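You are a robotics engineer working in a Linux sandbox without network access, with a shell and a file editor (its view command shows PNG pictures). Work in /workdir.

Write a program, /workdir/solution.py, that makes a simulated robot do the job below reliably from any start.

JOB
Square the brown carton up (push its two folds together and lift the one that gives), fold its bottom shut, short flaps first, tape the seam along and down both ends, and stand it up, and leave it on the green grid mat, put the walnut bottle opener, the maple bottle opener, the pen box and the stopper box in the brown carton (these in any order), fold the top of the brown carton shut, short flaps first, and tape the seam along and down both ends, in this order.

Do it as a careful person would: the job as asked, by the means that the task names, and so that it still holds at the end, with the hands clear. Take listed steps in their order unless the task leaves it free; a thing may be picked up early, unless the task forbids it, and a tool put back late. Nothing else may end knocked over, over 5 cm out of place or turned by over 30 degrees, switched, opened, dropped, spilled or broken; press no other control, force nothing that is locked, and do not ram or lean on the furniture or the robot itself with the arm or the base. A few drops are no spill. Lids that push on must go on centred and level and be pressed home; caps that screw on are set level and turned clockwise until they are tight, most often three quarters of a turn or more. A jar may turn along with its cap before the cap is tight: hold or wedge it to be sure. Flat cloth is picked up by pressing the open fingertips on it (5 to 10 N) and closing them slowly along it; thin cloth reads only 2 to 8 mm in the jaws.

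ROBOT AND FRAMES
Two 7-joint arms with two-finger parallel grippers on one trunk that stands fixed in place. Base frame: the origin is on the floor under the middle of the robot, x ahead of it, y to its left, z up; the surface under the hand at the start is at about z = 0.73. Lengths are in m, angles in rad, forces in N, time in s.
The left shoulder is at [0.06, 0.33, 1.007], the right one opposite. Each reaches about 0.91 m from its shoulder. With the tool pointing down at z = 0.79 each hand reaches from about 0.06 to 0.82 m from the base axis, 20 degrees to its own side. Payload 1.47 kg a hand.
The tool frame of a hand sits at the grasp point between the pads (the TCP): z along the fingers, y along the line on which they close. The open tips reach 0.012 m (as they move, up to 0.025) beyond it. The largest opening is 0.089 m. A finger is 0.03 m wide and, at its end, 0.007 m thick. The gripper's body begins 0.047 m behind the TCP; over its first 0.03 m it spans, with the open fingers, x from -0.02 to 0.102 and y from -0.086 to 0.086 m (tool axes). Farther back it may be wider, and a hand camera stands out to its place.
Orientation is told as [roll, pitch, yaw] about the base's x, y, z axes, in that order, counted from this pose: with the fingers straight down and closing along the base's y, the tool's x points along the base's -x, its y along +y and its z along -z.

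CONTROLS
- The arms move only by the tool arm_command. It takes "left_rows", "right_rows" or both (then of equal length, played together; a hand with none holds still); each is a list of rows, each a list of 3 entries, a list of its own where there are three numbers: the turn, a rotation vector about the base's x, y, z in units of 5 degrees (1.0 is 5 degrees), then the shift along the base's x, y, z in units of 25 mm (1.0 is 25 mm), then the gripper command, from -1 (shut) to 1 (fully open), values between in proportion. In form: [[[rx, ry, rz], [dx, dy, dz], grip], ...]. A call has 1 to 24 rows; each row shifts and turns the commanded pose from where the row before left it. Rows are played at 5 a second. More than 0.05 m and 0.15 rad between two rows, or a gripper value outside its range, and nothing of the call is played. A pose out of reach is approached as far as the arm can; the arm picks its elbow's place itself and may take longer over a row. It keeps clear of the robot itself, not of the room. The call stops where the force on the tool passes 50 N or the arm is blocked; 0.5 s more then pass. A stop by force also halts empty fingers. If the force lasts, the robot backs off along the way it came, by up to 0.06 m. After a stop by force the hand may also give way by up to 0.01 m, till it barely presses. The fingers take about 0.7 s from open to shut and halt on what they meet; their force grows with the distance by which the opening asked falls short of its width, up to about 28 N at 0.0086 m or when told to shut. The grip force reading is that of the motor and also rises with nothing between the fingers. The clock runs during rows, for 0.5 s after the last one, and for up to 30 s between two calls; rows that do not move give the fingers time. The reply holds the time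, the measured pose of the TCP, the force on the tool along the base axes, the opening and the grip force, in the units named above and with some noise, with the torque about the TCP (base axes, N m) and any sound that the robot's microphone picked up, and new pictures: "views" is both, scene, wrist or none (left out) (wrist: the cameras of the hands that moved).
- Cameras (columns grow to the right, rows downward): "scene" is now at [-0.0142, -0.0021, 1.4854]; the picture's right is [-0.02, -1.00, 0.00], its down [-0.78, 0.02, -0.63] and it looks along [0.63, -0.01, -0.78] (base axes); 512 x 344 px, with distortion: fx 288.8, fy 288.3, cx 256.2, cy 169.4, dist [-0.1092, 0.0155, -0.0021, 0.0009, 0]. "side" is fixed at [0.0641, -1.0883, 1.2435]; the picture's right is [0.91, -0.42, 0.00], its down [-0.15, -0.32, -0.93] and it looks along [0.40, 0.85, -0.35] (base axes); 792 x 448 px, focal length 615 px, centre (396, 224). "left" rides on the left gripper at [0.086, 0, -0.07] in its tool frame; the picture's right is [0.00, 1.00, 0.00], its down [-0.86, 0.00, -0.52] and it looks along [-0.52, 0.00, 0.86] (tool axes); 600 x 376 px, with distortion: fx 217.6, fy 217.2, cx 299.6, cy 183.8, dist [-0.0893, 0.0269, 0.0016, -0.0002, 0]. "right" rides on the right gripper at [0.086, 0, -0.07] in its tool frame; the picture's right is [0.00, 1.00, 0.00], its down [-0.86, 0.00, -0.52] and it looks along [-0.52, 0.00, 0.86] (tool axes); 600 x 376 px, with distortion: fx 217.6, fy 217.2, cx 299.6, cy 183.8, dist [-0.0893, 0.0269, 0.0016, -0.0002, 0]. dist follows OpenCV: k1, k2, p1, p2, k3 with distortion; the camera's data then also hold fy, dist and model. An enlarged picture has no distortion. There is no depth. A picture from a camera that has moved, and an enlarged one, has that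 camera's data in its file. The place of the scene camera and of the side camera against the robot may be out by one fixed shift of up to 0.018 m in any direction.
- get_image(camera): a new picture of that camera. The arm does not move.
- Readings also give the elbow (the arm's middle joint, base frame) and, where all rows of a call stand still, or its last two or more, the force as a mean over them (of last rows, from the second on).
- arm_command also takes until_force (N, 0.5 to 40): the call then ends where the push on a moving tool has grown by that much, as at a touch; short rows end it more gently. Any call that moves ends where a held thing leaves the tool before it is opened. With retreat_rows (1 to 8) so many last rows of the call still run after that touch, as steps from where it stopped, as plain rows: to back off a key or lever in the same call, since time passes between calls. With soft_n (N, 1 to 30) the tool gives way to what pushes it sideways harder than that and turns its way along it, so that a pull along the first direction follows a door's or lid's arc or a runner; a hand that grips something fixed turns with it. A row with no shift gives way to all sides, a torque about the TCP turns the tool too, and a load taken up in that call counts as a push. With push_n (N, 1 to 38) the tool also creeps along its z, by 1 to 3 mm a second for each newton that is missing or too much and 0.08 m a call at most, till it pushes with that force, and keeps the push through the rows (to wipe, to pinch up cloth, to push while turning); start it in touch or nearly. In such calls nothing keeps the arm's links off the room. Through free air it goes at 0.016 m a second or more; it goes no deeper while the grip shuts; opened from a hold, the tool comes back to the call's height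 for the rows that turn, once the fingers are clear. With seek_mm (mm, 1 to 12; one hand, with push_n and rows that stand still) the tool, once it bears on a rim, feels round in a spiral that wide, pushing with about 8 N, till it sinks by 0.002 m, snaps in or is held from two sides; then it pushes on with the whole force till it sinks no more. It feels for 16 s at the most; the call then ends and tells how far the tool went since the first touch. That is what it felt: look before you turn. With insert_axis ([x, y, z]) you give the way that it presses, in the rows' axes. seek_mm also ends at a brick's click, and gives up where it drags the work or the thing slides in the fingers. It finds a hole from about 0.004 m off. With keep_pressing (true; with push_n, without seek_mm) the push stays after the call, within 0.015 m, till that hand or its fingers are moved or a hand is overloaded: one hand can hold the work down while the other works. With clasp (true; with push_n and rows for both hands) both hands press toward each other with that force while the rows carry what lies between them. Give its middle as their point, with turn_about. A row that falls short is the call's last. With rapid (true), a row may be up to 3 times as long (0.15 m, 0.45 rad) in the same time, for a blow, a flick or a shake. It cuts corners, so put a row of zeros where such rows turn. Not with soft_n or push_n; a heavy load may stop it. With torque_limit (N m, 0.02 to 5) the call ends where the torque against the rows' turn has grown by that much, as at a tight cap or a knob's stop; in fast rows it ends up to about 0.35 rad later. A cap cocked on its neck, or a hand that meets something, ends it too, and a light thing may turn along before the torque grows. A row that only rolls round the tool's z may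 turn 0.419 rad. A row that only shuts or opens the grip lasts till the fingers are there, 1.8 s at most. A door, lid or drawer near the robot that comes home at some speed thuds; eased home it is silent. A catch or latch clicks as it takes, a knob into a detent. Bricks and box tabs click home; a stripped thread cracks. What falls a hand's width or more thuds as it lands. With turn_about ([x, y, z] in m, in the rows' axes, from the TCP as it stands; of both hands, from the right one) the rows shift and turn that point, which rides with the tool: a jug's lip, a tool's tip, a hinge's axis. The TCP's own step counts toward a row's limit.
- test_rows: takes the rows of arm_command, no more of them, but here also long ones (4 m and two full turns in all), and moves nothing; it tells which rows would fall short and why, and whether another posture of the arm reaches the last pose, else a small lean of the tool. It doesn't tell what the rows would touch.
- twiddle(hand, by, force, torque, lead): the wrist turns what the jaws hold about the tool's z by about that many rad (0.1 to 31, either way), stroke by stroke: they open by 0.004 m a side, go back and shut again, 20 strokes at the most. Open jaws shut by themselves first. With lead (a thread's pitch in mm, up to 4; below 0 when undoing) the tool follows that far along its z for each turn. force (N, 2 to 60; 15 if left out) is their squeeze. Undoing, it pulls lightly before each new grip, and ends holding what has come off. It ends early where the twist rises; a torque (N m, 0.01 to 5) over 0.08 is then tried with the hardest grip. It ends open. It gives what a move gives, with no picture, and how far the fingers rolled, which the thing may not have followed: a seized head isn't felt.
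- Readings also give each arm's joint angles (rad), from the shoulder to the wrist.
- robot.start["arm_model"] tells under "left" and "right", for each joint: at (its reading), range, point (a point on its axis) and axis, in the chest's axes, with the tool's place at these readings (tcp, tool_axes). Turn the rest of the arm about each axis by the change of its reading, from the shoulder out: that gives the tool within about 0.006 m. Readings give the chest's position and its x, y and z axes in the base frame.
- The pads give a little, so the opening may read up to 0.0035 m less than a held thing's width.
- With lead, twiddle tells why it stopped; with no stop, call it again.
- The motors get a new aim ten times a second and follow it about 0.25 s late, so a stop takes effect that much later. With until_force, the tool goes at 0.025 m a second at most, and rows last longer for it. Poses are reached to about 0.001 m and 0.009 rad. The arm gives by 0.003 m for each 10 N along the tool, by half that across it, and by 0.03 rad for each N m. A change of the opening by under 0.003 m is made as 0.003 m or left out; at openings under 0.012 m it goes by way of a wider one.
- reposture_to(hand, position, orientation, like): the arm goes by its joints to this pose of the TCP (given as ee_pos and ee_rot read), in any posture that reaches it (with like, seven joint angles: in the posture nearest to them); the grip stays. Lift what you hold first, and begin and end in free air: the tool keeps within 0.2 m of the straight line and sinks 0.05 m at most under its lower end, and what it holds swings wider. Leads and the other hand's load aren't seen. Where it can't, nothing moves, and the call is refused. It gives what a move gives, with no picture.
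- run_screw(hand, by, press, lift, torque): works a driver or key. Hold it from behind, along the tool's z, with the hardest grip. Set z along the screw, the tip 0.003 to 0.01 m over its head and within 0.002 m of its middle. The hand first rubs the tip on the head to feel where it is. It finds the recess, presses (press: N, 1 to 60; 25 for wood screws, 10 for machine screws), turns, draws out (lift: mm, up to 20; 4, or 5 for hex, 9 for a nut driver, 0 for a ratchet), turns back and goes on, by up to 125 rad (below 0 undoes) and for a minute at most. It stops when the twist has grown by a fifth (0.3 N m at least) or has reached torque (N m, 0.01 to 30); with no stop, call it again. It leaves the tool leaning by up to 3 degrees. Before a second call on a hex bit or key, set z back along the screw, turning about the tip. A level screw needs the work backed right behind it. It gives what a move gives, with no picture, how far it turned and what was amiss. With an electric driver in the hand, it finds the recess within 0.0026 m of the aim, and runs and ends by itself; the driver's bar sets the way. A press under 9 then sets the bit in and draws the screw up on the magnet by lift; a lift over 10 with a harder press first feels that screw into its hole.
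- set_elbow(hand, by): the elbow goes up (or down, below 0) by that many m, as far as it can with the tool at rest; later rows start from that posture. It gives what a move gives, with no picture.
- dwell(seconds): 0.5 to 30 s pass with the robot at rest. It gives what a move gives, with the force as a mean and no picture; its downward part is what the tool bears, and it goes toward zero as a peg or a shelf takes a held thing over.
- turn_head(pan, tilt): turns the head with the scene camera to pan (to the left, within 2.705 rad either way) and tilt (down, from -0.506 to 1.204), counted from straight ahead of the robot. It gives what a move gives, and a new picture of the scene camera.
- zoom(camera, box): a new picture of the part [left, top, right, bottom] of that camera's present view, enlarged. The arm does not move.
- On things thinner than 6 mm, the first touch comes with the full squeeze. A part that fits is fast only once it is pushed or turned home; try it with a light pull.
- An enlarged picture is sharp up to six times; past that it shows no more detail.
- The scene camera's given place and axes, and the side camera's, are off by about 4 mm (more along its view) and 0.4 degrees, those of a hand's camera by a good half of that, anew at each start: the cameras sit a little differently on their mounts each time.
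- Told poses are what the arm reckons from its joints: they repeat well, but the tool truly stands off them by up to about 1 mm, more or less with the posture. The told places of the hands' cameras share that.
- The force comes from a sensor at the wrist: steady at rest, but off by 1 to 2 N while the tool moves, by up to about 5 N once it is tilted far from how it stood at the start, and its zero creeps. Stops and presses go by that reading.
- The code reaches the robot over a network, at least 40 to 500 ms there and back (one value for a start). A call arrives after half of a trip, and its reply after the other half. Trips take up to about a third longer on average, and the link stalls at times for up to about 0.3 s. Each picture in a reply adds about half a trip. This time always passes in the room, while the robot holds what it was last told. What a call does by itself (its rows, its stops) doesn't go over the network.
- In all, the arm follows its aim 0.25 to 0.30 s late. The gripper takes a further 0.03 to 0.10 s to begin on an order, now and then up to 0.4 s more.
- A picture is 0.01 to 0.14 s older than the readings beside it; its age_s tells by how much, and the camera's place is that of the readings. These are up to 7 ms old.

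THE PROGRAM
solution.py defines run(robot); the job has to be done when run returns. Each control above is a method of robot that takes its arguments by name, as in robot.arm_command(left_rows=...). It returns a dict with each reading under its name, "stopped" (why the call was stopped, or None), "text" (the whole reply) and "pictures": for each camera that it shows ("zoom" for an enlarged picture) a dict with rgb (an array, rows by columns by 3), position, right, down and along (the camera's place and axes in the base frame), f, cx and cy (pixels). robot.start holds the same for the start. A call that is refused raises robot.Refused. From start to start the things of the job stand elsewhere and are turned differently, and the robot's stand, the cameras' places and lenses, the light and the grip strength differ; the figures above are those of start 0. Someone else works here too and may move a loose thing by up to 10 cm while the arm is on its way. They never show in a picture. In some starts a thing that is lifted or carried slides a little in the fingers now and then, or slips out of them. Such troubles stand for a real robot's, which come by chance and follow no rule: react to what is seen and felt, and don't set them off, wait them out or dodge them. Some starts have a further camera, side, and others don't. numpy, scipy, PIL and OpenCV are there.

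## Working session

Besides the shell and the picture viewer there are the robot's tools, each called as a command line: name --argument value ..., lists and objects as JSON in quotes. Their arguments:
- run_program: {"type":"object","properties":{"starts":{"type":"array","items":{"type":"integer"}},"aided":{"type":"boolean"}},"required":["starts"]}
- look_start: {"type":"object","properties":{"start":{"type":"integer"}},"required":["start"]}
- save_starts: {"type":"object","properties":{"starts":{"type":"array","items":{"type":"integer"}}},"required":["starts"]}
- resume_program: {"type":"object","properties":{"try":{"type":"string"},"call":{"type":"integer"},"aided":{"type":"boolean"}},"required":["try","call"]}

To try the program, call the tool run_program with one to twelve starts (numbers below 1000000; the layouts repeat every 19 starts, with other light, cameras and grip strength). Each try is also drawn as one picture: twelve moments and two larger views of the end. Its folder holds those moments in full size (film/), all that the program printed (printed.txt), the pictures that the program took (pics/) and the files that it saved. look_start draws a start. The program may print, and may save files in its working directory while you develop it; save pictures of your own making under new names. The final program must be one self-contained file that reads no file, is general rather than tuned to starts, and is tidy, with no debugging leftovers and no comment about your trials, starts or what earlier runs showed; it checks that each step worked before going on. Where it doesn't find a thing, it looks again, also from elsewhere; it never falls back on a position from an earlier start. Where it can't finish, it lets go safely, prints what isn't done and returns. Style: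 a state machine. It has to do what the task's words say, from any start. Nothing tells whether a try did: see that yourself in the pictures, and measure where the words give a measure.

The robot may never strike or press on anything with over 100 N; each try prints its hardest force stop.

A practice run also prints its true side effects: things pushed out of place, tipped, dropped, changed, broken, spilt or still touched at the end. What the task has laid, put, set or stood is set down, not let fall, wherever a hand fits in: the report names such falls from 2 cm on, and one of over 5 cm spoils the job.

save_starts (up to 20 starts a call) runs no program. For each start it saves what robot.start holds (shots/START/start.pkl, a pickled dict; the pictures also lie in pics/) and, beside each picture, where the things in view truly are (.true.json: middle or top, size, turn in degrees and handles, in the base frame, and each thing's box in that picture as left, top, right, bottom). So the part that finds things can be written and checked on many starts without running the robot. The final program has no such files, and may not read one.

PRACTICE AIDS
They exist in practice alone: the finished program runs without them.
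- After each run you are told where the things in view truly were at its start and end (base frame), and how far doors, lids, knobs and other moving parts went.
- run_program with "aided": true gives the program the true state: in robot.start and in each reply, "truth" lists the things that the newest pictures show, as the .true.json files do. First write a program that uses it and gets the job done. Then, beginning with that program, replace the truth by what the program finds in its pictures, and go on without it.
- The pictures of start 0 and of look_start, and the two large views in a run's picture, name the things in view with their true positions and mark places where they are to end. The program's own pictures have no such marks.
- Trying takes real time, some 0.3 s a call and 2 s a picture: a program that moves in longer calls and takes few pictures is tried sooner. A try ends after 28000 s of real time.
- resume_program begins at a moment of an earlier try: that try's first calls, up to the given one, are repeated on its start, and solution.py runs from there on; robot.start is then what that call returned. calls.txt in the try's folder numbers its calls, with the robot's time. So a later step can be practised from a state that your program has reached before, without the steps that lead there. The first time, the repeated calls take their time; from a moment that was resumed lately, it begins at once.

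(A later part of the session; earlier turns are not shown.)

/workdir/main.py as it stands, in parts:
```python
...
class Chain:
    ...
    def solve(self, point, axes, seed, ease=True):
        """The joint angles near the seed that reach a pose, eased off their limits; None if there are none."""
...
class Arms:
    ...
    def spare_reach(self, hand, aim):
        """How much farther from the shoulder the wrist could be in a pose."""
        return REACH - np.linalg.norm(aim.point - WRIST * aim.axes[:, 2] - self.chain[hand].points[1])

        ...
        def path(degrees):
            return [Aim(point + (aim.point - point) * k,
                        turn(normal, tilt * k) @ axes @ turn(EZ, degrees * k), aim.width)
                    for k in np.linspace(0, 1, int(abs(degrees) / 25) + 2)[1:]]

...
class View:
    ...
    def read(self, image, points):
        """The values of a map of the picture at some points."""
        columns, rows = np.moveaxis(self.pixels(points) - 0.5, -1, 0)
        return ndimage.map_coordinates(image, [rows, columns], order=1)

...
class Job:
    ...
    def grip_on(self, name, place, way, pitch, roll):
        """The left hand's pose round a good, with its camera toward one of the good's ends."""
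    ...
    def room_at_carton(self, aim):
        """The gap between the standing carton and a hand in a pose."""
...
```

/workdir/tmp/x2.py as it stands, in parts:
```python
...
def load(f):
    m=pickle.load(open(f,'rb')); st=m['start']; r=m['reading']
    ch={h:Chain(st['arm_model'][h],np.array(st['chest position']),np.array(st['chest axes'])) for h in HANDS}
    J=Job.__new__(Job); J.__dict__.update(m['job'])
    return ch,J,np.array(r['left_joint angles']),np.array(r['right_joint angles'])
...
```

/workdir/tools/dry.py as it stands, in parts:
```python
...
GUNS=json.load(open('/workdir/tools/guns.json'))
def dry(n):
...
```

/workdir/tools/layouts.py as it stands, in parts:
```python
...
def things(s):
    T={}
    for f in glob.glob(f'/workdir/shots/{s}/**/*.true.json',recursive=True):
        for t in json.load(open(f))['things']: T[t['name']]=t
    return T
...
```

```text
truly, at the start (base frame, m): brown carton middle [0.558, -0.138, 0.732], turned -100.0 degrees; green grid mat top [0.538, -0.21, 0.73], turned -90.0 degrees; walnut bottle opener middle [0.436, 0.069, 0.741], turned -105.0 degrees; brown carton inside top [0.516, -0.13, 0.808], turned -100.0 degrees; maple bottle opener middle [0.436, 0.166, 0.741], turned -80.0 degrees; pen box middle [0.614, 0.157, 0.743], turned 104.0 degrees; stopper box middle [0.677, 0.031, 0.749], turned -78.0 degrees; brown carton back bottom flap middle [0.447, -0.27, 0.741], turned to 0.0 degrees (shut 90.0, open 0.0); brown carton right bottom flap middle [0.444, -0.306, 0.734], turned to -0.0 degrees (shut 90.0, open 0.0); brown carton front bottom flap middle [0.473, -0.123, 0.732], turned to 0.0 degrees (shut 90.0, open 0.0); brown carton back wall middle [0.532, -0.285, 0.741], turned to 178.0 degrees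 (shut 90.0, open 0.0); brown carton left bottom flap middle [0.483, -0.089, 0.738], turned to 0.0 degrees (shut 90.0, open 0.0); brown carton left wall middle [0.564, -0.103, 0.738], turned to 2.0 degrees (shut 90.0, open 0.0); brown carton back top flap middle [0.617, -0.3, 0.741], turned to 0.0 degrees (shut 90.0, open 0.0); brown carton front top flap middle [0.643, -0.153, 0.732], turned to 0.0 degrees (shut 90.0, open 0.0); brown carton left top flap middle [0.645, -0.117, 0.738], turned to 0.0 degrees (shut 90.0, open 0.0)
truly, at the end (base frame, m): brown carton middle [0.611, -0.149, 0.78], turned -76.0 degrees; green grid mat top [0.538, -0.21, 0.73], turned -90.0 degrees; walnut bottle opener middle [0.537, -0.209, 0.77], turned -159.0 degrees; brown carton inside top [0.537, -0.167, 0.738], turned -76.0 degrees; maple bottle opener middle [0.536, -0.209, 0.748], turned -158.0 degrees; pen box middle [0.528, -0.194, 0.794], turned 21.0 degrees; stopper box middle [0.559, -0.106, 0.756], turned 110.0 degrees; red tape gun middle [0.563, -0.521, 0.759], turned 5.0 degrees; catcher bottom middle [0.588, 0.627, 0.762], turned -90.0 degrees
truly, parts that move: brown carton back bottom flap turns from 90 (shut) to 0 (open) degrees: 0 at the start, -10.7 to 90.3 on the way, 90 at the end; brown carton right bottom flap turns from 90 (shut) to 0 (open) degrees: -0 at the start, -0 to 91.4 on the way, 89.7 at the end; brown carton front bottom flap turns from 90 (shut) to 0 (open) degrees: 0 at the start, 0 to 90.3 on the way, 90 at the end; brown carton back wall turns from 90 (shut) to 0 (open) degrees: 178 at the start, 46.2 to 178 on the way, 90.1 at the end; brown carton left bottom flap turns from 90 (shut) to 0 (open) degrees: 0 at the start, -0.4 to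 90.8 on the way, 89.7 at the end; brown carton left wall turns from 90 (shut) to 0 (open) degrees: 2 at the start, 2 to 133.8 on the way, 89.9 at the end; brown carton back top flap turns from 90 (shut) to 0 (open) degrees: 0 at the start, -2.1 to 90.3 on the way, 90.1 at the end; brown carton front top flap turns from 90 (shut) to 0 (open) degrees: 0 at the start, -1.5 to 90.3 on the way, 90.1 at the end
0:survey 11:find_things 16:make_room 17:square 36:upend 45:overfold 54:short_flaps 63:long_flaps 71:shut 76:take_gun 84:lift_gun 89:first_end 108:seam 114:last_end 119:down_end 125:leave_seam 131:put_gun 141:check_tape 149:turn_over 165:seek_good 172:pick 179:stow 189:seek_good 194:pick !! pick: the left hand did not get hold of the stopper box
201:review_goods 201:review_carton 206:seek_good 213:pick 220:stow 231:seek_good 236:pick 243:stow 253:seek_good 258:pick 265:stow 275:seek_good 281:short_flaps 290:long_flaps 298:shut 303:take_gun 311:lift_gun 316:first_end 337:seam 346:last_end 350:down_end 357:leave_seam 362:put_gun 372:check_tape 380:finish 382:report !! The job is done.
real 1061

start 265: the program ran to its end; ended at 973 s after 405 calls; force stops 0; side effects: none; picture: runs/104_start265/film.png
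truly, at the start (base frame, m): brown carton middle [0.569, -0.18, 0.732], turned -88.0 degrees; green grid mat top [0.638, -0.16, 0.73], turned -90.0 degrees; walnut bottle opener middle [0.507, 0.111, 0.741], turned -171.0 degrees; brown carton inside top [0.527, -0.182, 0.808], turned -88.0 degrees; maple bottle opener middle [0.622, 0.179, 0.741], turned 17.0 degrees; pen box middle [0.778, 0.112, 0.743], turned 176.0 degrees; stopper box middle [0.52, 0.267, 0.749], turned -86.0 degrees; brown carton left bottom flap middle [0.486, -0.149, 0.738], turned to 0.0 degrees (shut 90.0, open 0.0); brown carton front bottom flap middle [0.483, -0.184, 0.732], turned to 0.0 degrees (shut 90.0, open 0.0); brown carton back bottom flap middle [0.49, -0.334, 0.741], turned to 0.0 degrees (shut 90.0, open 0.0); brown carton left wall middle [0.568, -0.145, 0.738], turned to 2.0 degrees (shut 90.0, open 0.0); brown carton back wall middle [0.576, -0.33, 0.741], turned to 178.0 degrees (shut 90.0, open 0.0); brown carton left top flap middle [0.65, -0.142, 0.738], turned to 0.0 degrees (shut 90.0, open 0.0); brown carton front top flap middle [0.656, -0.177, 0.732], turned to 0.0 degrees (shut 90.0, open 0.0); brown carton back top flap middle [0.662, -0.326, 0.741], turned to 0.0 degrees (shut 90.0, open 0.0)
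truly, at the end (base frame, m): brown carton middle [0.668, -0.131, 0.78], turned -77.0 degrees; green grid mat top [0.638, -0.16, 0.73], turned -90.0 degrees; walnut bottle opener middle [0.593, -0.19, 0.77], turned -160.0 degrees; brown carton inside top [0.593, -0.148, 0.738], turned -77.0 degrees; maple bottle opener middle [0.593, -0.194, 0.748], turned 23.0 degrees; pen box middle [0.586, -0.175, 0.794], turned -160.0 degrees; stopper box middle [0.616, -0.091, 0.756], turned -70.0 degrees
truly, parts that move: brown carton left bottom flap turns from 90 (shut) to 0 (open) degrees: 0 at the start, -0.3 to 90 on the way, 89.7 at the end; brown carton front bottom flap turns from 90 (shut) to 0 (open) degrees: 0 at the start, 0 to 90.3 on the way, 90 at the end; brown carton back bottom flap turns from 90 (shut) to 0 (open) degrees: 0 at the start, -14.6 to 90.3 on the way, 90 at the end; brown carton left wall turns from 90 (shut) to 0 (open) degrees: 2 at the start, 2 to 135 on the way, 89.7 at the end; brown carton back wall turns from 90 (shut) to 0 (open) degrees: 178 at the start, 45 to 178 on the way, 90.3 at the end; brown carton left top flap turns from 90 (shut) to 0 (open) degrees: 0 at the start, -1.4 to 90.6 on the way, 89.9 at the end; brown carton front top flap turns from 90 (shut) to 0 (open) degrees: 0 at the start, -1.4 to 90.3 on the way, 90.2 at the end; brown carton back top flap turns from 90 (shut) to 0 (open) degrees: 0 at the start, -1.6 to 90.3 on the way, 90.2 at the end
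0:survey 11:find_things 16:make_room 17:square 36:upend 46:overfold 55:short_flaps 64:long_flaps 72:shut 77:take_gun 85:lift_gun 90:first_end 108:seam 114:last_end 119:down_end 126:leave_seam 131:put_gun 141:check_tape 149:turn_over 165:seek_good 172:pick 179:stow 189:seek_good 194:pick !! pick: the stopper box slipped out of the left hand
202:review_goods 202:review_carton 207:seek_good 214:pick 221:stow 232:seek_good 237:pick 244:stow 254:seek_good 259:pick 266:fetch !! fetch: the pen box slipped out of the left hand
270:review_goods 270:review_carton 275:seek_good 282:pick 289:stow 299:seek_good 305:short_flaps 314:long_flaps 322:shut 326:take_gun 334:lift_gun 339:first_end 359:seam 368:last_end 373:down_end 379:leave_seam 385:put_gun 395:check_tape 403:finish 405:report !! The job is done.
real 1081

start 266: the program ran to its end; ended at 872 s after 363 calls; force stops 0; side effects: none; picture: runs/104_start266/film.png
truly, at the start (base frame, m): brown carton middle [0.532, -0.108, 0.732], turned -69.0 degrees; green grid mat top [0.588, -0.16, 0.73], turned -90.0 degrees; walnut bottle opener middle [0.511, 0.105, 0.741], turned 102.0 degrees; brown carton inside top [0.493, -0.123, 0.808], turned -69.0 degrees; maple bottle opener middle [0.489, 0.262, 0.741], turned -11.0 degrees; pen box middle [0.639, 0.276, 0.743], turned 44.0 degrees; stopper box middle [0.688, 0.111, 0.749], turned 45.0 degrees; brown carton front bottom flap middle [0.452, -0.139, 0.732], turned to 0.0 degrees (shut 90.0, open 0.0); brown carton left bottom flap middle [0.443, -0.105, 0.738], turned to 0.0 degrees (shut 90.0, open 0.0); brown carton back bottom flap middle [0.506, -0.279, 0.741], turned to 0.0 degrees (shut 90.0, open 0.0); brown carton left wall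 middle [0.52, -0.075, 0.738], turned to 2.0 degrees (shut 90.0, open 0.0); brown carton back wall middle [0.586, -0.247, 0.741], turned to 178.0 degrees (shut 90.0, open 0.0); brown carton right bottom flap middle [0.522, -0.31, 0.734], turned to -0.0 degrees (shut 90.0, open 0.0); brown carton right wall middle [0.599, -0.28, 0.734], turned to 2.0 degrees (shut 90.0, open 0.0); brown carton front top flap middle [0.613, -0.076, 0.732], turned to 0.0 degrees (shut 90.0, open 0.0); brown carton left top flap middle [0.596, -0.045, 0.738], turned to 0.0 degrees (shut 90.0, open 0.0)
truly, at the end (base frame, m): brown carton middle [0.615, -0.132, 0.78], turned -77.0 degrees; green grid mat top [0.588, -0.16, 0.73], turned -90.0 degrees; walnut bottle opener middle [0.54, -0.185, 0.77], turned 18.0 degrees; brown carton inside top [0.541, -0.15, 0.738], turned -77.0 degrees; maple bottle opener middle [0.539, -0.187, 0.748], turned -161.0 degrees; pen box middle [0.532, -0.171, 0.793], turned 20.0 degrees; stopper box middle [0.562, -0.09, 0.756], turned -70.0 degrees
truly, parts that move: brown carton front bottom flap turns from 90 (shut) to 0 (open) degrees: 0 at the start, 0 to 90.3 on the way, 90 at the end; brown carton left bottom flap turns from 90 (shut) to 0 (open) degrees: 0 at the start, 0 to 91.4 on the way, 89.7 at the end; brown carton back bottom flap turns from 90 (shut) to 0 (open) degrees: 0 at the start, -14.1 to 90.3 on the way, 90 at the end; brown carton left wall turns from 90 (shut) to 0 (open) degrees: 2 at the start, 2 to 135 on the way, 89.7 at the end; brown carton back wall turns from 90 (shut) to 0 (open) degrees: 178 at the start, 45 to 178 on the way, 90.3 at the end; brown carton right bottom flap turns from 90 (shut) to 0 (open) degrees: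 -0 at the start, -0.2 to 91.8 on the way, 89.7 at the end; brown carton right wall turns from 90 (shut) to 0 (open) degrees: 2 at the start, 2 to 135 on the way, 89.7 at the end; brown carton front top flap turns from 90 (shut) to 0 (open) degrees: 0 at the start, -1.5 to 90.3 on the way, 90.2 at the end
0:survey 11:find_things 16:make_room 17:square 36:upend 46:overfold 54:short_flaps 63:long_flaps 71:shut 76:take_gun 84:lift_gun 89:first_end 108:seam 115:last_end 120:down_end 127:leave_seam 133:put_gun 143:check_tape 151:turn_over 167:seek_good 174:pick 181:stow 191:seek_good 196:pick 203:stow 214:seek_good 219:pick 226:stow 236:seek_good 241:pick 248:stow 258:seek_good 264:short_flaps 273:long_flaps 281:shut 285:take_gun 293:lift_gun 298:first_end 318:seam 327:last_end 332:down_end 338:leave_seam 343:put_gun 353:check_tape 361:finish 363:report !! The job is done.
real 1069

start 267: the program ran to its end; ended at 945 s after 366 calls; force stops 0; side effects: none; picture: runs/104_start267/film.png
truly, at the start (base frame, m): brown carton middle [0.494, -0.11, 0.732], turned -74.0 degrees; green grid mat top [0.538, -0.21, 0.73], turned -90.0 degrees; walnut bottle opener middle [0.477, 0.09, 0.741], turned -67.0 degrees; brown carton inside top [0.453, -0.121, 0.808], turned -74.0 degrees; maple bottle opener middle [0.51, 0.238, 0.741], turned 153.0 degrees; pen box middle [0.648, 0.09, 0.743], turned 175.0 degrees; stopper box middle [0.744, 0.119, 0.749], turned -105.0 degrees; brown carton back wall middle [0.535, -0.254, 0.741], turned to 178.0 degrees (shut 90.0, open 0.0); brown carton back top flap middle [0.618, -0.231, 0.741], turned to 0.0 degrees (shut 90.0, open 0.0); brown carton right wall middle [0.544, -0.288, 0.734], turned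 to 2.0 degrees (shut 90.0, open 0.0); brown carton right top flap middle [0.624, -0.266, 0.734], turned to -0.0 degrees (shut 90.0, open 0.0); brown carton back bottom flap middle [0.452, -0.278, 0.741], turned to 0.0 degrees (shut 90.0, open 0.0); brown carton right bottom flap middle [0.465, -0.31, 0.734], turned to -0.0 degrees (shut 90.0, open 0.0); brown carton front top flap middle [0.577, -0.086, 0.732], turned to 0.0 degrees (shut 90.0, open 0.0); brown carton left wall middle [0.484, -0.076, 0.738], turned to 2.0 degrees (shut 90.0, open 0.0); brown carton left top flap middle [0.564, -0.054, 0.738], turned to 0.0 degrees (shut 90.0, open 0.0)
truly, at the end (base frame, m): brown carton middle [0.613, -0.137, 0.78], turned -79.0 degrees; green grid mat top [0.538, -0.21, 0.73], turned -90.0 degrees; walnut bottle opener middle [0.533, -0.191, 0.77], turned -163.0 degrees; brown carton inside top [0.537, -0.152, 0.738], turned -79.0 degrees; maple bottle opener middle [0.534, -0.191, 0.748], turned 19.0 degrees; pen box middle [0.527, -0.172, 0.793], turned -163.0 degrees; stopper box middle [0.554, -0.097, 0.756], turned 105.0 degrees; catcher bottom middle [0.588, 0.627, 0.762], turned -90.0 degrees
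truly, parts that move: brown carton back wall turns from 90 (shut) to 0 (open) degrees: 178 at the start, 45 to 178 on the way, 90.2 at the end; brown carton back top flap turns from 90 (shut) to 0 (open) degrees: 0 at the start, -2.2 to 90.3 on the way, 90.2 at the end; brown carton right wall turns from 90 (shut) to 0 (open) degrees: 2 at the start, 2 to 135 on the way, 89.8 at the end; brown carton right top flap turns from 90 (shut) to 0 (open) degrees: -0 at the start, -0 to 92.5 on the way, 89.9 at the end; brown carton back bottom flap turns from 90 (shut) to 0 (open) degrees: 0 at the start, -13.3 to 90.3 on the way, 90 at the end; brown carton right bottom flap turns from 90 (shut) to 0 (open) degrees: -0 at the start, -0.8 to 91.9 on the way, 89.7 at the end; brown carton front top flap turns from 90 (shut) to 0 (open) degrees: 0 at the start, -1.6 to 90.3 on the way, 90.2 at the end; brown carton left wall turns from 90 (shut) to 0 (open) degrees: 2 at the start, 2 to 135 on the way, 89.8 at the end
0:survey 13:find_things 18:make_room 19:square 38:upend 47:overfold 55:short_flaps 64:long_flaps 72:shut 77:take_gun 85:lift_gun 90:first_end 108:seam 115:last_end 120:down_end 126:leave_seam 131:put_gun 141:check_tape 149:turn_over 165:seek_good 172:pick 179:stow 189:seek_good 194:pick 201:stow 212:seek_good 217:pick 221:pick 228:stow 238:seek_good 243:pick 250:stow 260:seek_good 266:short_flaps 275:long_flaps 283:shut 288:take_gun 296:lift_gun 301:first_end 321:seam 329:last_end 334:down_end 340:leave_seam 346:put_gun 356:check_tape 364:finish 366:report !! The job is done.
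real 1103

start 268: the program ran to its end; ended at 1000 s after 390 calls; force stops 0; side effects: none; picture: runs/104_start268/film.png
truly, at the start (base frame, m): brown carton middle [0.638, -0.185, 0.732], turned -90.0 degrees; green grid mat top [0.638, -0.26, 0.73], turned -90.0 degrees; walnut bottle opener middle [0.573, 0.005, 0.741], turned -90.0 degrees; brown carton inside top [0.596, -0.185, 0.808], turned -90.0 degrees; maple bottle opener middle [0.601, 0.136, 0.741], turned 178.0 degrees; pen box middle [0.745, 0.128, 0.743], turned 96.0 degrees; stopper box middle [0.705, -0.003, 0.749], turned 33.0 degrees; brown carton back bottom flap middle [0.552, -0.335, 0.741], turned to 0.0 degrees (shut 90.0, open 0.0); brown carton front bottom flap middle [0.552, -0.185, 0.732], turned to 0.0 degrees (shut 90.0, open 0.0); brown carton left bottom flap middle [0.556, -0.15, 0.738], turned to 0.0 degrees (shut 90.0, open 0.0); brown carton right bottom flap middle [0.556, -0.37, 0.734], turned to -0.0 degrees (shut 90.0, open 0.0); brown carton back wall middle [0.638, -0.335, 0.741], turned to 178.0 degrees (shut 90.0, open 0.0); brown carton left wall middle [0.638, -0.15, 0.738], turned to 2.0 degrees (shut 90.0, open 0.0); brown carton right wall middle [0.638, -0.37, 0.734], turned to 2.0 degrees (shut 90.0, open 0.0); brown carton back top flap middle [0.724, -0.335, 0.741], turned to 0.0 degrees (shut 90.0, open 0.0); brown carton left top flap middle [0.72, -0.15, 0.738], turned to 0.0 degrees (shut 90.0, open 0.0)
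truly, at the end (base frame, m): brown carton middle [0.667, -0.176, 0.78], turned -77.0 degrees; green grid mat top [0.638, -0.26, 0.73], turned -90.0 degrees; walnut bottle opener middle [0.591, -0.233, 0.77], turned -160.0 degrees; brown carton inside top [0.592, -0.193, 0.738], turned -77.0 degrees; maple bottle opener middle [0.591, -0.236, 0.748], turned -158.0 degrees; pen box middle [0.586, -0.221, 0.794], turned 19.0 degrees; stopper box middle [0.615, -0.135, 0.756], turned -70.0 degrees
truly, parts that move: brown carton back bottom flap turns from 90 (shut) to 0 (open) degrees: 0 at the start, -11.8 to 90.3 on the way, 90 at the end; brown carton front bottom flap turns from 90 (shut) to 0 (open) degrees: 0 at the start, 0 to 90.3 on the way, 90 at the end; brown carton left bottom flap turns from 90 (shut) to 0 (open) degrees: 0 at the start, -0.6 to 91.1 on the way, 89.7 at the end; brown carton right bottom flap turns from 90 (shut) to 0 (open) degrees: -0 at the start, -0.5 to 91.3 on the way, 89.7 at the end; brown carton back wall turns from 90 (shut) to 0 (open) degrees: 178 at the start, 45 to 178 on the way, 90.2 at the end; brown carton left wall turns from 90 (shut) to 0 (open) degrees: 2 at the start, 2 to 135 on the way, 89.8 at the end; brown carton right wall turns from 90 (shut) to 0 (open) degrees: 2 at the start, 2 to 135 on the way, 89.8 at the end; brown carton back top flap turns from 90 (shut) to 0 (open) degrees: 0 at the start, -1.8 to 90.3 on the way, 90.1 at the end
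0:survey 11:find_things 16:make_room 25:make_room 26:square 45:upend 54:overfold 63:short_flaps 72:long_flaps 80:shut 85:take_gun 93:lift_gun 98:first_end 121:seam 128:last_end 133:down_end 139:leave_seam 144:put_gun 154:check_tape 162:turn_over 178:seek_good 185:pick 192:stow 202:seek_good 207:pick 214:fetch 220:pick 227:stow 238:seek_good 243:pick 250:stow 260:seek_good 265:pick 272:stow 282:seek_good 288:short_flaps 297:long_flaps 305:shut 310:take_gun 318:lift_gun 323:first_end 344:seam 354:last_end 359:down_end 365:leave_seam 370:put_gun 380:check_tape 388:finish 390:report !! The job is done.
real 1142

start 269: the program ran to its end; ended at 912 s after 373 calls; force stops 0; side effects: none; picture: runs/104_start269/film.png
truly, at the start (base frame, m): brown carton middle [0.53, -0.025, 0.732], turned -68.0 degrees; green grid mat top [0.538, -0.11, 0.73], turned -90.0 degrees; walnut bottle opener middle [0.499, 0.157, 0.741], turned -81.0 degrees; brown carton inside top [0.491, -0.041, 0.808], turned -68.0 degrees; maple bottle opener middle [0.472, 0.258, 0.741], turned -93.0 degrees; pen box middle [0.603, 0.205, 0.743], turned -180.0 degrees; stopper box middle [0.685, 0.183, 0.749], turned -121.0 degrees; brown carton left bottom flap middle [0.441, -0.023, 0.738], turned to 0.0 degrees (shut 90.0, open 0.0); brown carton front bottom flap middle [0.45, -0.057, 0.732], turned to 0.0 degrees (shut 90.0, open 0.0); brown carton back bottom flap middle [0.506, -0.196, 0.741], turned to 0.0 degrees (shut 90.0, open 0.0); brown carton left wall middle [0.517, 0.007, 0.738], turned to 2.0 degrees (shut 90.0, open 0.0); brown carton right bottom flap middle [0.522, -0.228, 0.734], turned to -0.0 degrees (shut 90.0, open 0.0); brown carton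 back wall middle [0.586, -0.164, 0.741], turned to 178.0 degrees (shut 90.0, open 0.0); brown carton left top flap middle [0.594, 0.038, 0.738], turned to 0.0 degrees (shut 90.0, open 0.0); brown carton front top flap middle [0.61, 0.007, 0.732], turned to 0.0 degrees (shut 90.0, open 0.0); brown carton back top flap middle [0.666, -0.132, 0.741], turned to 0.0 degrees (shut 90.0, open 0.0)
truly, at the end (base frame, m): brown carton middle [0.611, -0.132, 0.78], turned -76.0 degrees; green grid mat top [0.538, -0.11, 0.73], turned -90.0 degrees; walnut bottle opener middle [0.536, -0.192, 0.77], turned -159.0 degrees; brown carton inside top [0.536, -0.151, 0.738], turned -76.0 degrees; maple bottle opener middle [0.537, -0.194, 0.748], turned -159.0 degrees; pen box middle [0.53, -0.179, 0.794], turned -159.0 degrees; stopper box middle [0.558, -0.091, 0.756], turned 111.0 degrees
truly, parts that move: brown carton left bottom flap turns from 90 (shut) to 0 (open) degrees: 0 at the start, -0.6 to 91.5 on the way, 89.7 at the end; brown carton front bottom flap turns from 90 (shut) to 0 (open) degrees: 0 at the start, 0 to 90.3 on the way, 90 at the end; brown carton back bottom flap turns from 90 (shut) to 0 (open) degrees: 0 at the start, -14 to 90.3 on the way, 90 at the end; brown carton left wall turns from 90 (shut) to 0 (open) degrees: 2 at the start, 2 to 134.2 on the way, 89.8 at the end; brown carton right bottom flap turns from 90 (shut) to 0 (open) degrees: -0 at the start, -0.1 to 90.8 on the way, 89.7 at the end; brown carton back wall turns from 90 (shut) to 0 (open) degrees: 178 at the start, 45.8 to 178 on the way, 90.2 at the end; brown carton left top flap turns from 90 (shut) to 0 (open) degrees: 0 at the start, -1.4 to 90.6 on the way, 89.8 at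 the end; brown carton front top flap turns from 90 (shut) to 0 (open) degrees: 0 at the start, -1 to 90.3 on the way, 90.2 at the end
0:survey 11:find_things 16:make_room 26:make_room 27:square 46:upend 55:overfold 63:short_flaps 72:long_flaps 80:shut 85:take_gun 93:lift_gun 98:first_end 116:seam 123:last_end 128:down_end 134:leave_seam 139:put_gun 149:check_tape 157:turn_over 173:seek_good 180:pick 187:stow 197:seek_good 202:pick 209:stow 220:seek_good 225:pick 232:stow 248:seek_good 253:pick 260:stow 270:seek_good 276:short_flaps 285:long_flaps 293:shut 298:take_gun 306:lift_gun 311:first_end 329:seam 338:last_end 343:down_end 348:leave_seam 353:put_gun 363:check_tape 371:finish 373:report !! The job is done.
real 1045
```

```bash
cd /workdir; for s in 261 264; do grep -B7 "did not get hold" runs/104_start$s/log.txt | cut -c1-190; done; grep -B4 -A3 "pen box slipped" runs/104_start259/log.txt | cut -c1-230 | head -30
```

```text
== pick
202 pick:1754 t458 L[0.676 0.205 0.982] F[0.1 0.0 -0.4] w89 q[-0.1 0.6 0.4 1.2 -0.2 1.4 -2.0] e[0.27 0.32 1.22] 
203 pick:1755 t460 L[0.714 0.197 0.892] F[0.0 0.2 -0.3] w66 
   see stopper box left 1 q100/84 n72 [0] err [0.7 0.1] -0.4 sh90
205 pick:1763 t462 L[0.714 0.198 0.831] F[0.1 0.3 0.2] w66 
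206 pick:1764 t465 L[0.714 0.197 0.772] F[0.3 -0.3 0.2] w66  [sto at [728, 300, 749] y48 t0]
207 pick:1765 t467 L[0.714 0.197 0.771] F[0.2 0.2 -0.1] w0 
!! pick: the left hand did not get hold of the stopper box
== pick
195 pick:1754 t468 L[0.639 0.063 0.981] F[0.2 -0.3 0.4] w88 q[0.4 0.6 0.1 1.1 -0.1 1.4 2.2] e[0.26 0.25 1.22] 
196 pick:1755 t470 L[0.675 0.044 0.893] F[0.3 -0.8 0.0] w66 
   see stopper box left 1 q97/79 n68 [0] err [0.5 0.2] -0.2 sh90
198 pick:1763 t472 L[0.676 0.045 0.834] F[-0.1 0.1 0.6] w66  [sto at [622, 37, 749] y-82 t0]
199 pick:1764 t476 L[0.675 0.044 0.772] F[-0.1 -0.5 0.3] w66  [sto at [595, 40, 749] y-81 t0]
200 pick:1765 t478 L[0.675 0.044 0.772] F[0.1 -0.3 0.1] w0 
!! pick: the left hand did not get hold of the stopper box
264 pick:1765 t633 L[0.603 0.063 0.762] F[0.0 -0.2 0.4] w39 
265 pick:1769 t636 L[0.567 0.124 0.963] F[-0.2 -0.6 0.3] w39  [pen in [-58, 0, 146]]
== stow
266 to_hub:1819 t636 L[0.567 0.124 0.963] F[-0.1 -0.8 0.4] w0 q[-0.1 0.2 0.4 1.9 0.4 1.0 -1.5] e[0.17 0.32 1.28]  [pen in [-85, 1, 203]] heard: thud stopped (left hand): the held thing left the tool; the commanded pose is now the 
!! stow: the pen box slipped out of the left hand
== review_goods
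== review_carton
268 back_off:978 t639 L[0.567 0.124 0.963] F[0.0 -0.7 0.2] w20 R[0.36 -0.56 1.12] F[-0.9 -0.4 0.7] w80  [pen at [567, 116, 743] y180 t0]
--
283 pick:1763 t666 L[0.566 0.151 0.816] F[-0.1 0.0 0.1] w62 
284 pick:1764 t670 L[0.566 0.125 0.762] F[0.0 -0.4 0.5] w62 
285 pick:1765 t672 L[0.566 0.126 0.762] F[-0.2 -0.3 0.7] w39 
286 pick:1769 t674 L[0.538 0.17 0.923] F[-0.2 -0.3 0.1] w0  [pen in [-52, -9, 174]] heard: thud stopped in row 8 (left hand): the held thing left the tool; the commanded pose is now the 
!! pick: the pen box slipped out of the left hand
== review_goods
== review_carton
288 back_off:978 t676 L[0.539 0.17 0.923] F[0.0 -0.4 0.4] w20 R[0.36 -0.56 1.12] F[-0.9 -0.3 0.6] w89  [pen at [548, 144, 743] y180 t0]
--
305 pick:1765 t709 L[0.547 0.153 0.762] F[0.0 -0.5 0.6] w39 
306 pick:1769 t712 L[0.51 0.209 0.962] F[0.0 -0.2 -0.4] w39  [pen in [0, 1, 21]]
== stow
307 to_hub:1819 t714 L[0.515 0.164 1.02] F[0.1 -0.6 0.5] w0 q[-0.0 -0.1 0.2 2.1 0.6 1.0 -1.5] e[0.07 0.32 1.3]  [pen in [-117, 2, 252]] heard: thud stopped (left hand): the held thing left the tool; the commanded pose is now the m
!! stow: the pen box slipped out of the left hand
== review_goods
== review_carton
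309 back_off:978 t716 L[0.515 0.164 1.02] F[0.0 -0.6 0.8] w20 R[0.36 -0.56 1.12] F[-0.9 -0.8 0.8] w89  [pen at [519, 141, 743] y-166 t0]
```

```bash
cd /workdir && cat tools/dry.py
```

```text
"""kinematic dry run with min-norm tracking: spare reach and joint limits per state"""
import warnings; warnings.simplefilter('ignore'); import sys,json,os; sys.path.insert(0,'/workdir/tools')
from layouts import things
from plan import *
from dev import tplace
import dev
class Fake:
    class Refused(Exception): pass
    def __init__(s,S,T):
        s.start=S; s.r={k:v for k,v in S.items() if k!='pictures'}; s.r.update(stopped=None,text='heard: rip snap',truth=list(T.values())); s.pose={h:(np.array(S[h+'_ee_pos']),HAND_DOWN) for h in HANDS}; s.q={h:np.array(S[h+'_joint angles']) for h in HANDS}; s.bad={}; s.state=''; s.n=0
    def where(s):
        fr=sys._getframe(1)
        while not isinstance(fr.f_locals.get('self'),M.Job): fr=fr.f_back
        return fr
    def note(s,k,v):
        fr=s.where(); J=fr.f_locals['self']; k=f"{s.state}{(J.waiting+['end'])[0][:3] if s.state in('stow','pick','fetch','seek_good') else '^'*J.upright}:{fr.f_lineno} {k}"; s.bad[k]=min(s.bad.get(k,9),v)
    def put(s,h,p,R,seed=None):
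        s.pose[h]=p,R; sp=REACH-np.linalg.norm(p-WRIST*R[:,2]-CH[h].points[1])
        if sp<0.008: s.note(h[0]+'reach',sp)
        q=track(h,[Aim(p,R)],s.q[h],0.03)[-1] if seed is None else CH[h].solve(p,R,np.array(seed),ease=False)
        if q is None:
            if sp>0.008: s.note(h[0]+'STALL',0)
        else:
            s.q[h]=q; m=np.minimum(q-CH[h].low,CH[h].high-q)
            if m.min()<0.02: s.note(h[0]+f'J{m.argmin()+1}',m.min())
        s.r[h+'_ee_pos']=p; s.r[h+'_ee_rot']=Rotation.from_matrix(R@HAND_DOWN).as_euler('xyz'); s.r[h+'_joint angles']=s.q[h]
    def arm_command(s,**k):
        fr=s.where(); J=fr.f_locals['self']
        for h in HANDS:
            p,R=s.pose[h]; rows=k.get(h+'_rows',[])
            for i,(t,d,g) in enumerate(rows):
                assert np.linalg.norm(d)<=2.0001 and np.linalg.norm(t)*5*DEG<=0.1501,(fr.f_lineno,t,d)
                p=p+np.array(d)*0.025; R=turn(t,5)@R
                if i%2==1 or i==len(rows)-1: s.put(h,p,R)
                s.r[h+'_gripper_width']=max((g+1)/2*WIDEST,{'left':0.04 if s.state in('pick','stow','fetch') else 0.003,'right':0.022 if s.state in('take_gun','lift_gun','first_end','seam','last_end','down_end','leave_seam','put_gun') else 0.003}[h])
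            out=unit((s.pose[h][0]-s.pose[HANDS[h=='left']][0])); s.r[h+'_ft_force']=out*(s.n if s.state=='turn_over' else 0)
        s.n+=3*(s.state=='turn_over'); guard=False; f=sys._getframe(1)
        while f: guard|=f.f_code.co_name=='approach'; f=f.f_back
        s.r['stopped']='touch' if k.get('until_force',5) not in(5,12) and not guard else None
        return dict(s.r)
    def reposture_to(s,hand,position,orientation,like):
        s.swings=getattr(s,'swings',0)+1; q0=s.q[hand]; s.put(hand,np.array(position),Rotation.from_euler('xyz',orientation).as_matrix()@HAND_DOWN,like); s.r['stopped']=None
        p=np.array([CH[hand].forward(q0+(s.q[hand]-q0)*k)[0] for k in np.linspace(0,1,11)]); a,b=p[0],p[-1]
        t=np.clip((p-a)@(b-a)/((b-a)@(b-a)+1e-9),0,1); d=np.linalg.norm(p-a-t[:,None]*(b-a),axis=1).max(); sink=min(a[2],b[2])-p[:,2].min()
        J=s.where().f_locals['self']; b=J.box
        if b is not None:
            lie=b.point[2]<0.74; top=(0.745 if s.state in('make_room','square') else 0.87) if lie else b.point[2]+(0.05 if s.state in('take_gun','lift_gun','put_gun','turn_over','finish','check_tape') and not(s.state=='turn_over' and J.upright) else 0.124)
            half=vec(0.125,0.2) if lie else vec(0.08,0.16 if b.shear<80 else 0.115); worst=9
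            for k in np.linspace(0,1,15):
                t,R=CH[hand].forward(q0+(s.q[hand]-q0)*k)[:2]
                parts=[(0,0.04,0.015,0.012),(0,-0.04,0.015,0.012),(0,0.06,-0.055,0.025),(0,-0.06,-0.055,0.025),(0,0,-0.1,0.06),(0.085,0,-0.08,0.035),(0,0,-0.2,0.06)]
                if hand in J.arms.loads: parts+=[(-0.196,0.034,0,0.03),(-0.09,0,0,0.06),(0.1,0,0,0.015)] if hand=='right' else[(0.075,0,0.02,0.02),(-0.075,0,0.02,0.02)]
                for x in parts:
                    w=t+R@x[:3]; o=np.r_[np.abs(b.local(w)[:2])-half,w[2]-top]; worst=min(worst,np.linalg.norm(np.maximum(o,0))-x[3],w[2]-x[3]-0.77)
            if worst<0.025: s.note(hand[0]+'CLOSE',worst)
        if d>0.2: s.note(hand[0]+'swing',0.2-d)
        if sink>0.05: s.note(hand[0]+'sink',0.05-sink)
        return dict(s.r)
def press(s,hand,way,n,free,k,most):
    d=0 if most==0.01 else 0.006 if k==3000 else 0.008; s.shift(hand,d*way); return d
GUNS=json.load(open('/workdir/tools/guns.json'))
def dry(n):
    T=things(n); r=Fake(pickle.load(open(f'/workdir/shots/{n}/start.pkl','rb')),T); m=T['green grid mat']['top']; t=T['brown carton']
    class E:
        def __init__(s,*a): s.first=True
        def __getattr__(s,k): return lambda *a,**kw:None
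        def calibrate(s,v): return Place(*m,0)
        def good(s,name,guess,span=None,*a,**k): return tplace(T[name]) if span and span[0]>0.2 else guess
        def gun(s,*a,**k): return Place(*GUNS[str(n)])
        def lying_carton(s,guess,*a,**kk):
            if s.first: s.first=False; return Place(*t['centre'][:2],TABLE,t['yaw']+90,2)
            return guess
        def standing_carton(s,guess,*a,**k): return guess,np.array(a[0])
        def gun_in_hand(s): return np.zeros(5)
        def tape_shares(s,*a): return [1,1]
    os.chdir('/workdir/tmp'); spy=dev.Spy(r)
    M.newcomer=lambda *a:True; M.Eyes=E; M.Arms.press=press; M.print=lambda *a:None; j=spy.job=M.Job(spy); st='survey'; seq=[]
    try:
        while st!='stop':
            r.state=st; old=st; st=getattr(j,st)()
            if old==st=='make_room': st='square'; seq.append('drag')
            if st=='fetch': seq.append('fetch '+j.waiting[0][:3])
    except Trouble as e: seq.append(f'TROUBLE {r.state} {e}')
    print(n,np.round(j.box.point[:2],3),r.swings,seq,'; '.join(f'{k} {v:.3f}' for k,v in r.bad.items() if ' lJ' not in k and ' rJ' not in k or '-v' in sys.argv),flush=True)
if __name__=='__main__':
    for n in (list(map(int,[a for a in sys.argv[1:] if a!='-v'])) or range(19)): dry(n)
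```

```bash
cd /workdir && cat > tmp/rel.py <<'E'
import sys,json; sys.path[:0]=['/workdir','/workdir/tools']
from layouts import things
import numpy as np
G=json.load(open('/workdir/tools/guns.json'))
for n in range(19):
    T=things(n); m=np.array(T['green grid mat']['top'])[:2]; c=T['brown carton']; y=np.radians(c['yaw']+90)
    cc=np.array(c['centre'][:2])+0.075*np.array([np.sin(y),-np.cos(y)])
    f=lambda p:'%4d %4d'%tuple(np.round((np.array(p[:2])-m)*1000))
    print('%2d'%n,m,'| c',f(cc),'%3d'%(c['yaw']+90),'| gun',f(G[str(n)]),'%3d'%G[str(n)][3],'|',' | '.join(f(T[k]['centre']) for k in('walnut bottle opener','maple bottle opener','pen box','stopper box')))
E
python3 tmp/rel.py
```

```text
 0 [ 0.588 -0.16 ] | c  -29  -18  21 | gun  133 -326   3 |  -77  265 |  -99  422 |   51  436 |  100  271
 1 [ 0.538 -0.21 ] | c  -23   28  16 | gun   72 -348  12 |  -61  300 |  -28  448 |  110  300 |  206  329
 2 [ 0.638 -0.26 ] | c    0    0   0 | gun   28 -308   6 |  -65  265 |  -37  396 |  107  388 |   67  257
 3 [ 0.538 -0.11 ] | c   20   15  22 | gun   51 -269   5 |  -39  267 |  -66  368 |   65  315 |  147  293
 4 [ 0.538 -0.06 ] | c    0    0   0 | gun   26 -308   6 |  -65  265 | -105  426 |   65  315 |  155  330
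 5 [ 0.538 -0.21 ] | c    0    0   0 | gun   26 -314   5 |  -88  266 |  -85  403 |   99  299 |  172  385
 6 [ 0.538 -0.21 ] | c   39   11  23 | gun    0 -269  -4 |  -64  299 |  -75  450 |   37  322 |  291  241
 7 [ 0.638 -0.11 ] | c   39  -70  16 | gun   16 -328 -17 |  -85  250 | -145  372 |   58  435 |   94  284
 8 [ 0.588 -0.16 ] | c  -66   10  12 | gun   71 -256   9 |   50  262 | -114  316 |  135  435 |  -11  447
 9 [ 0.538 -0.26 ] | c    2  -16  -4 | gun   22 -298   0 |  -66  278 |  -29  390 |   78  301 |  162  340
10 [ 0.488 -0.06 ] | c    0    0   0 | gun   23 -306   5 |  -57  253 |  -80  390 |   65  315 |  170  298
11 [ 0.538 -0.06 ] | c    0    0   0 | gun   27 -312   5 |  -65  265 |   81  317 |  -80  429 |  218  345
12 [ 0.538 -0.26 ] | c    0    0   0 | gun   26 -318   5 |  -65  265 |  -61  403 |   65  315 |  200  288
13 [ 0.588 -0.11 ] | c  -45  -38 -20 | gun   21 -321   9 |  -83  275 |  -97  417 |   81  390 |  201  309
14 [ 0.538 -0.21 ] | c   52  -20   3 | gun   31 -282  30 |    1  255 |  -12  388 |  164  259 |  185  418
15 [ 0.588 -0.21 ] | c    0    0   0 | gun   24 -308   5 |  -10  347 |  -95  378 |   65  315 |  178  365
16 [ 0.538 -0.16 ] | c  -14 -112   8 | gun   22 -340 -15 |  -88  241 |   -2  475 |  192  288 |  306  220
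17 [ 0.538 -0.21 ] | c    7   -2 -10 | gun   20 -314   5 | -102  279 | -102  376 |   76  367 |  139  241
18 [ 0.638 -0.16 ] | c  -66  -95   2 | gun   16 -341   0 | -131  271 |  -16  339 |  140  272 | -118  427
```

```bash
cd /workdir && cat > tools/dry2.py <<'E'
"""dry runs of each layout with the robot standing elsewhere"""
import sys,copy,io,contextlib; sys.path[:0]=['/workdir/tools','/workdir']
import dry as D, numpy as np, layouts
from multiprocessing import Pool
G0=copy.deepcopy(D.GUNS); TH={n:layouts.things(n) for n in range(19)}
NAMES=('walnut bottle opener','maple bottle opener','pen box','stopper box')
def far(T,g): return max(np.hypot(T[k]['centre'][0]-0.06,T[k]['centre'][1]-0.33) for k in NAMES),np.hypot(g[0]-0.06,g[1]+0.33)
LIM=np.max([far(TH[n],G0[str(n)]) for n in range(19)],axis=0)
def one(a):
    n,x,y=a; T=copy.deepcopy(TH[n]); d=np.array([x,y,0.73])-T['green grid mat']['top']
    for t in T.values():
        for k in('top','centre'):
            if k in t: t[k]=(np.array(t[k])+d).tolist()
    g=list(G0[str(n)]); g[0]+=d[0]; g[1]+=d[1]
    if (np.array(far(T,g))>LIM+0.02).any(): return None
    D.GUNS[str(n)]=g; D.things=lambda n:T; o=io.StringIO()
    with contextlib.redirect_stdout(o):
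        try: D.dry(n)
        except Exception as e: print('EXC',repr(e))
    return (x,y),o.getvalue().strip()
if __name__=='__main__':
    print(LIM)
    A=[(n,x,y) for x in(0.488,0.538,0.588,0.638) for y in(-0.26,-0.16,-0.11,-0.06) for n in range(19)]
    with Pool(int(sys.argv[1])) as p:
        for r in p.imap(one,A):
            if r: print(*r,flush=True)
E
nproc; time OMP_NUM_THREADS=1 timeout 550 python3 tools/dry2.py $(nproc) > tmp/dry2.txt 2>&1; wc -l tmp/dry2.txt; grep -c "TROUBLE\|EXC" tmp/dry2.txt; grep "TROUBLE\|EXC" tmp/dry2.txt | cut -c1-170 | head -30
```

```text
2
152 tmp/dry2.txt
0
real	9m10.019s
user	0m0.608s
sys	0m0.159s
```

```bash
cd /workdir && pkill -f dry2.py; head -1 tmp/dry2.txt; tail -1 tmp/dry2.txt | cut -c1-60; python3 - <<'E'
import re,collections
C=collections.defaultdict(list)
for l in open('tmp/dry2.txt').read().split('\n')[1:]:
    for k,what,v in re.findall(r'(\S+:\d+) (\w+) (-?[\d.]+)',l):
        v=float(v)
        if 'reach' in what and v>-0.002: continue
        C[re.sub(r'(pick|stow|fetch|seek_good)\w*',r'\1',k)+' '+what].append((v,l[:18]))
for k,v in sorted(C.items(),key=lambda kv:min(kv[1])): print(k,len(v),sorted(v)[:3])
E
```

```text
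[0.8292 0.6792]
(0.538, -0.06) 18 [ 0.55 -0.1 ] 50 []
lift_gun:1530 rCLOSE 1 [(-0.093, '(0.538, -0.16) 7 [')]
lift_gun^:1530 rCLOSE 1 [(-0.093, '(0.538, -0.16) 7 [')]
pick:1755 lreach 6 [(-0.028, '(0.488, -0.26) 5 ['), (-0.007, '(0.538, -0.16) 11 '), (-0.007, '(0.538, -0.26) 17 ')]
pick:1763 lreach 1 [(-0.011, '(0.488, -0.26) 5 [')]
pick:1755 lSTALL 1 [(0.0, '(0.488, -0.11) 4 [')]
pick:1763 lSTALL 1 [(0.0, '(0.488, -0.11) 4 [')]
pick:1764 lSTALL 1 [(0.0, '(0.488, -0.11) 4 [')]
take_gun:1447 rSTALL 1 [(0.0, '(0.538, -0.16) 7 [')]
lift_gun:1528 rSTALL 1 [(0.0, '(0.538, -0.16) 7 [')]
take_gun^:1447 rSTALL 1 [(0.0, '(0.538, -0.16) 7 [')]
lift_gun^:1528 rSTALL 1 [(0.0, '(0.538, -0.16) 7 [')]
overfold:1258 lCLOSE 7 [(0.024, '(0.488, -0.26) 16 '), (0.024, '(0.488, -0.26) 17 '), (0.024, '(0.538, -0.26) 17 ')]
```

```bash
cd /workdir; grep -n "def gun_posture" -A8 src/*.py; grep -n "^GOODS" -B3 -A10 src/b_things.py; cat > tmp/d3.py <<'E'
import sys; sys.path[:0]=['/workdir/tools','/workdir']
import dry2, dry as D, main as M, numpy as np
old=M.Job.best_grip
def bg(s,name,place,*a):
    c=old(s,name,place,*a); 
    if c:
        g=s.grip_on(name,place,*c); q=s.arms.chain['left'].solve(g.point,g.axes,np.array(M.POSTURE['fill']))
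        print(name,place.point.round(2),round(place.yaw),a[0],c,round(s.arms.spare_reach('left',g),3),round(s.room_at_carton(g),3),None if q is None else q.round(2),file=sys.stderr)
    return c
M.Job.best_grip=bg
for a in((5,0.488,-0.26),(4,0.488,-0.11)): print(dry2.one(a))
print(D.CH['left'].low,D.CH['left'].high)
E
python3 tmp/d3.py 2>&1 | cut -c1-260
```

```text
src/b_things.py:131:def gun_posture(gun):
src/b_things.py-132-    """Joint angles for a grip on the gun. The wrist can follow a large turn of it only one way round."""
src/b_things.py-133-    *arm, roll = POSTURE['gun']
src/b_things.py-134-    return [*arm, roll if cos(gun.yaw) > cos(35) else roll - gun.yaw % 360 * DEG]
src/b_things.py-135-
src/b_things.py-136-
src/b_things.py-137-def footprint(shape):
src/b_things.py-138-    """Points close together all round the foot of a shape."""
src/b_things.py-139-    feet = [np.float32(body[:, :2]) for body in shape]
22-
23-# A good's size; its berth in the carton; where along it and at what pitch it is held; the hand's roll in the berth.
24-Good = namedtuple('Good', 'size berth offset pitch roll')
25:GOODS = {
26-    'maple bottle opener': Good((0.128, 0.048, 0.022), (-0.016, -0.04), -0.011, 25, 10),
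27-    'stopper box': Good((0.095, 0.044, 0.038), (0.035, 0.053), 0.014, 0, -18),
28-    'walnut bottle opener': Good((0.128, 0.048, 0.022), (-0.016, -0.04), -0.011, 25, 10),
29-    'pen box': Good((0.15, 0.04, 0.026), (-0.016, -0.025), 0.0, 25, 10),
30-}
31-BERTH_YAW = 7
32-FLOOR = np.dstack([*np.mgrid[-0.07:0.071:0.002, -0.104:0.105:0.002], np.full((71, 105), -0.02)])
33-OPENER_SIDE = [(-0.064, 0.009), (-0.055, 0.0165), (0.025, 0.024), (0.048, 0.024), (0.059, 0.019), (0.064, 0.01)]
34-
35-# A colour is a stroke of some radius in the plane of log(red / green) and log(green / blue); the table is at zero.
maple bottle opener [0.4  0.14 0.74] -81 [25] (1, 25, 0) 0.375 0.173 [ 0.15  0.13  0.24  2.63  1.18  0.37 -2.14]
stopper box [0.66 0.12 0.75] 7 [0] (1, 0, 0) 0.058 0.106 [ 0.18  0.84  0.19  1.39 -0.18  0.93  0.54]
walnut bottle opener [0.4  0.01 0.74] 188 [25] (-1, 25, 0) 0.3 0.033 [ 0.03  0.46  0.86  2.35 -1.37  0.7   2.13]
pen box [0.59 0.04 0.74] 16 [25] (-1, 25, 0) 0.017 0.044 None
maple bottle opener [0.38 0.32 0.74] 2 [25] (1, 25, 0) 0.505 0.303 [ 0.01  0.05  0.15  3.13  0.19 -0.48  0.  ]
stopper box [0.64 0.22 0.75] -122 [0] (-1, 0, 0) 0.106 0.171 [ 0.12  0.67  0.05  1.67 -0.04  0.79  1.2 ]
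walnut bottle opener [0.42 0.15 0.74] 0 [25] (1, 25, 0) 0.409 0.138 [-1.44 -0.35  2.    2.83 -0.3  -0.21  0.95]
pen box [0.55 0.2  0.74] -90 [25] (1, 25, 0) 0.211 0.162 [-0.3   0.5   0.41  2.13  0.46  0.57 -1.9 ]
((0.488, -0.26), '5 [ 0.528 -0.17 ] 49 [] pickpen:1754 lreach 0.000; pickpen:1755 lreach -0.028; pickpen:1763 lreach -0.011; pickpen:1764 lreach 0.000; pickpen:1769 lreach 0.000')
((0.488, -0.11), '4 [ 0.528 -0.15 ] 48 [] pickmap:1755 lSTALL 0.000; pickmap:1763 lSTALL 0.000; pickmap:1764 lSTALL 0.000')
[-3.0543 -2.0246 -3.0543 -0.0524 -3.0543 -1.6581 -3.0543] [3.0543 2.0595 3.0543 3.1591 3.0543 3.1067 3.0543]
```

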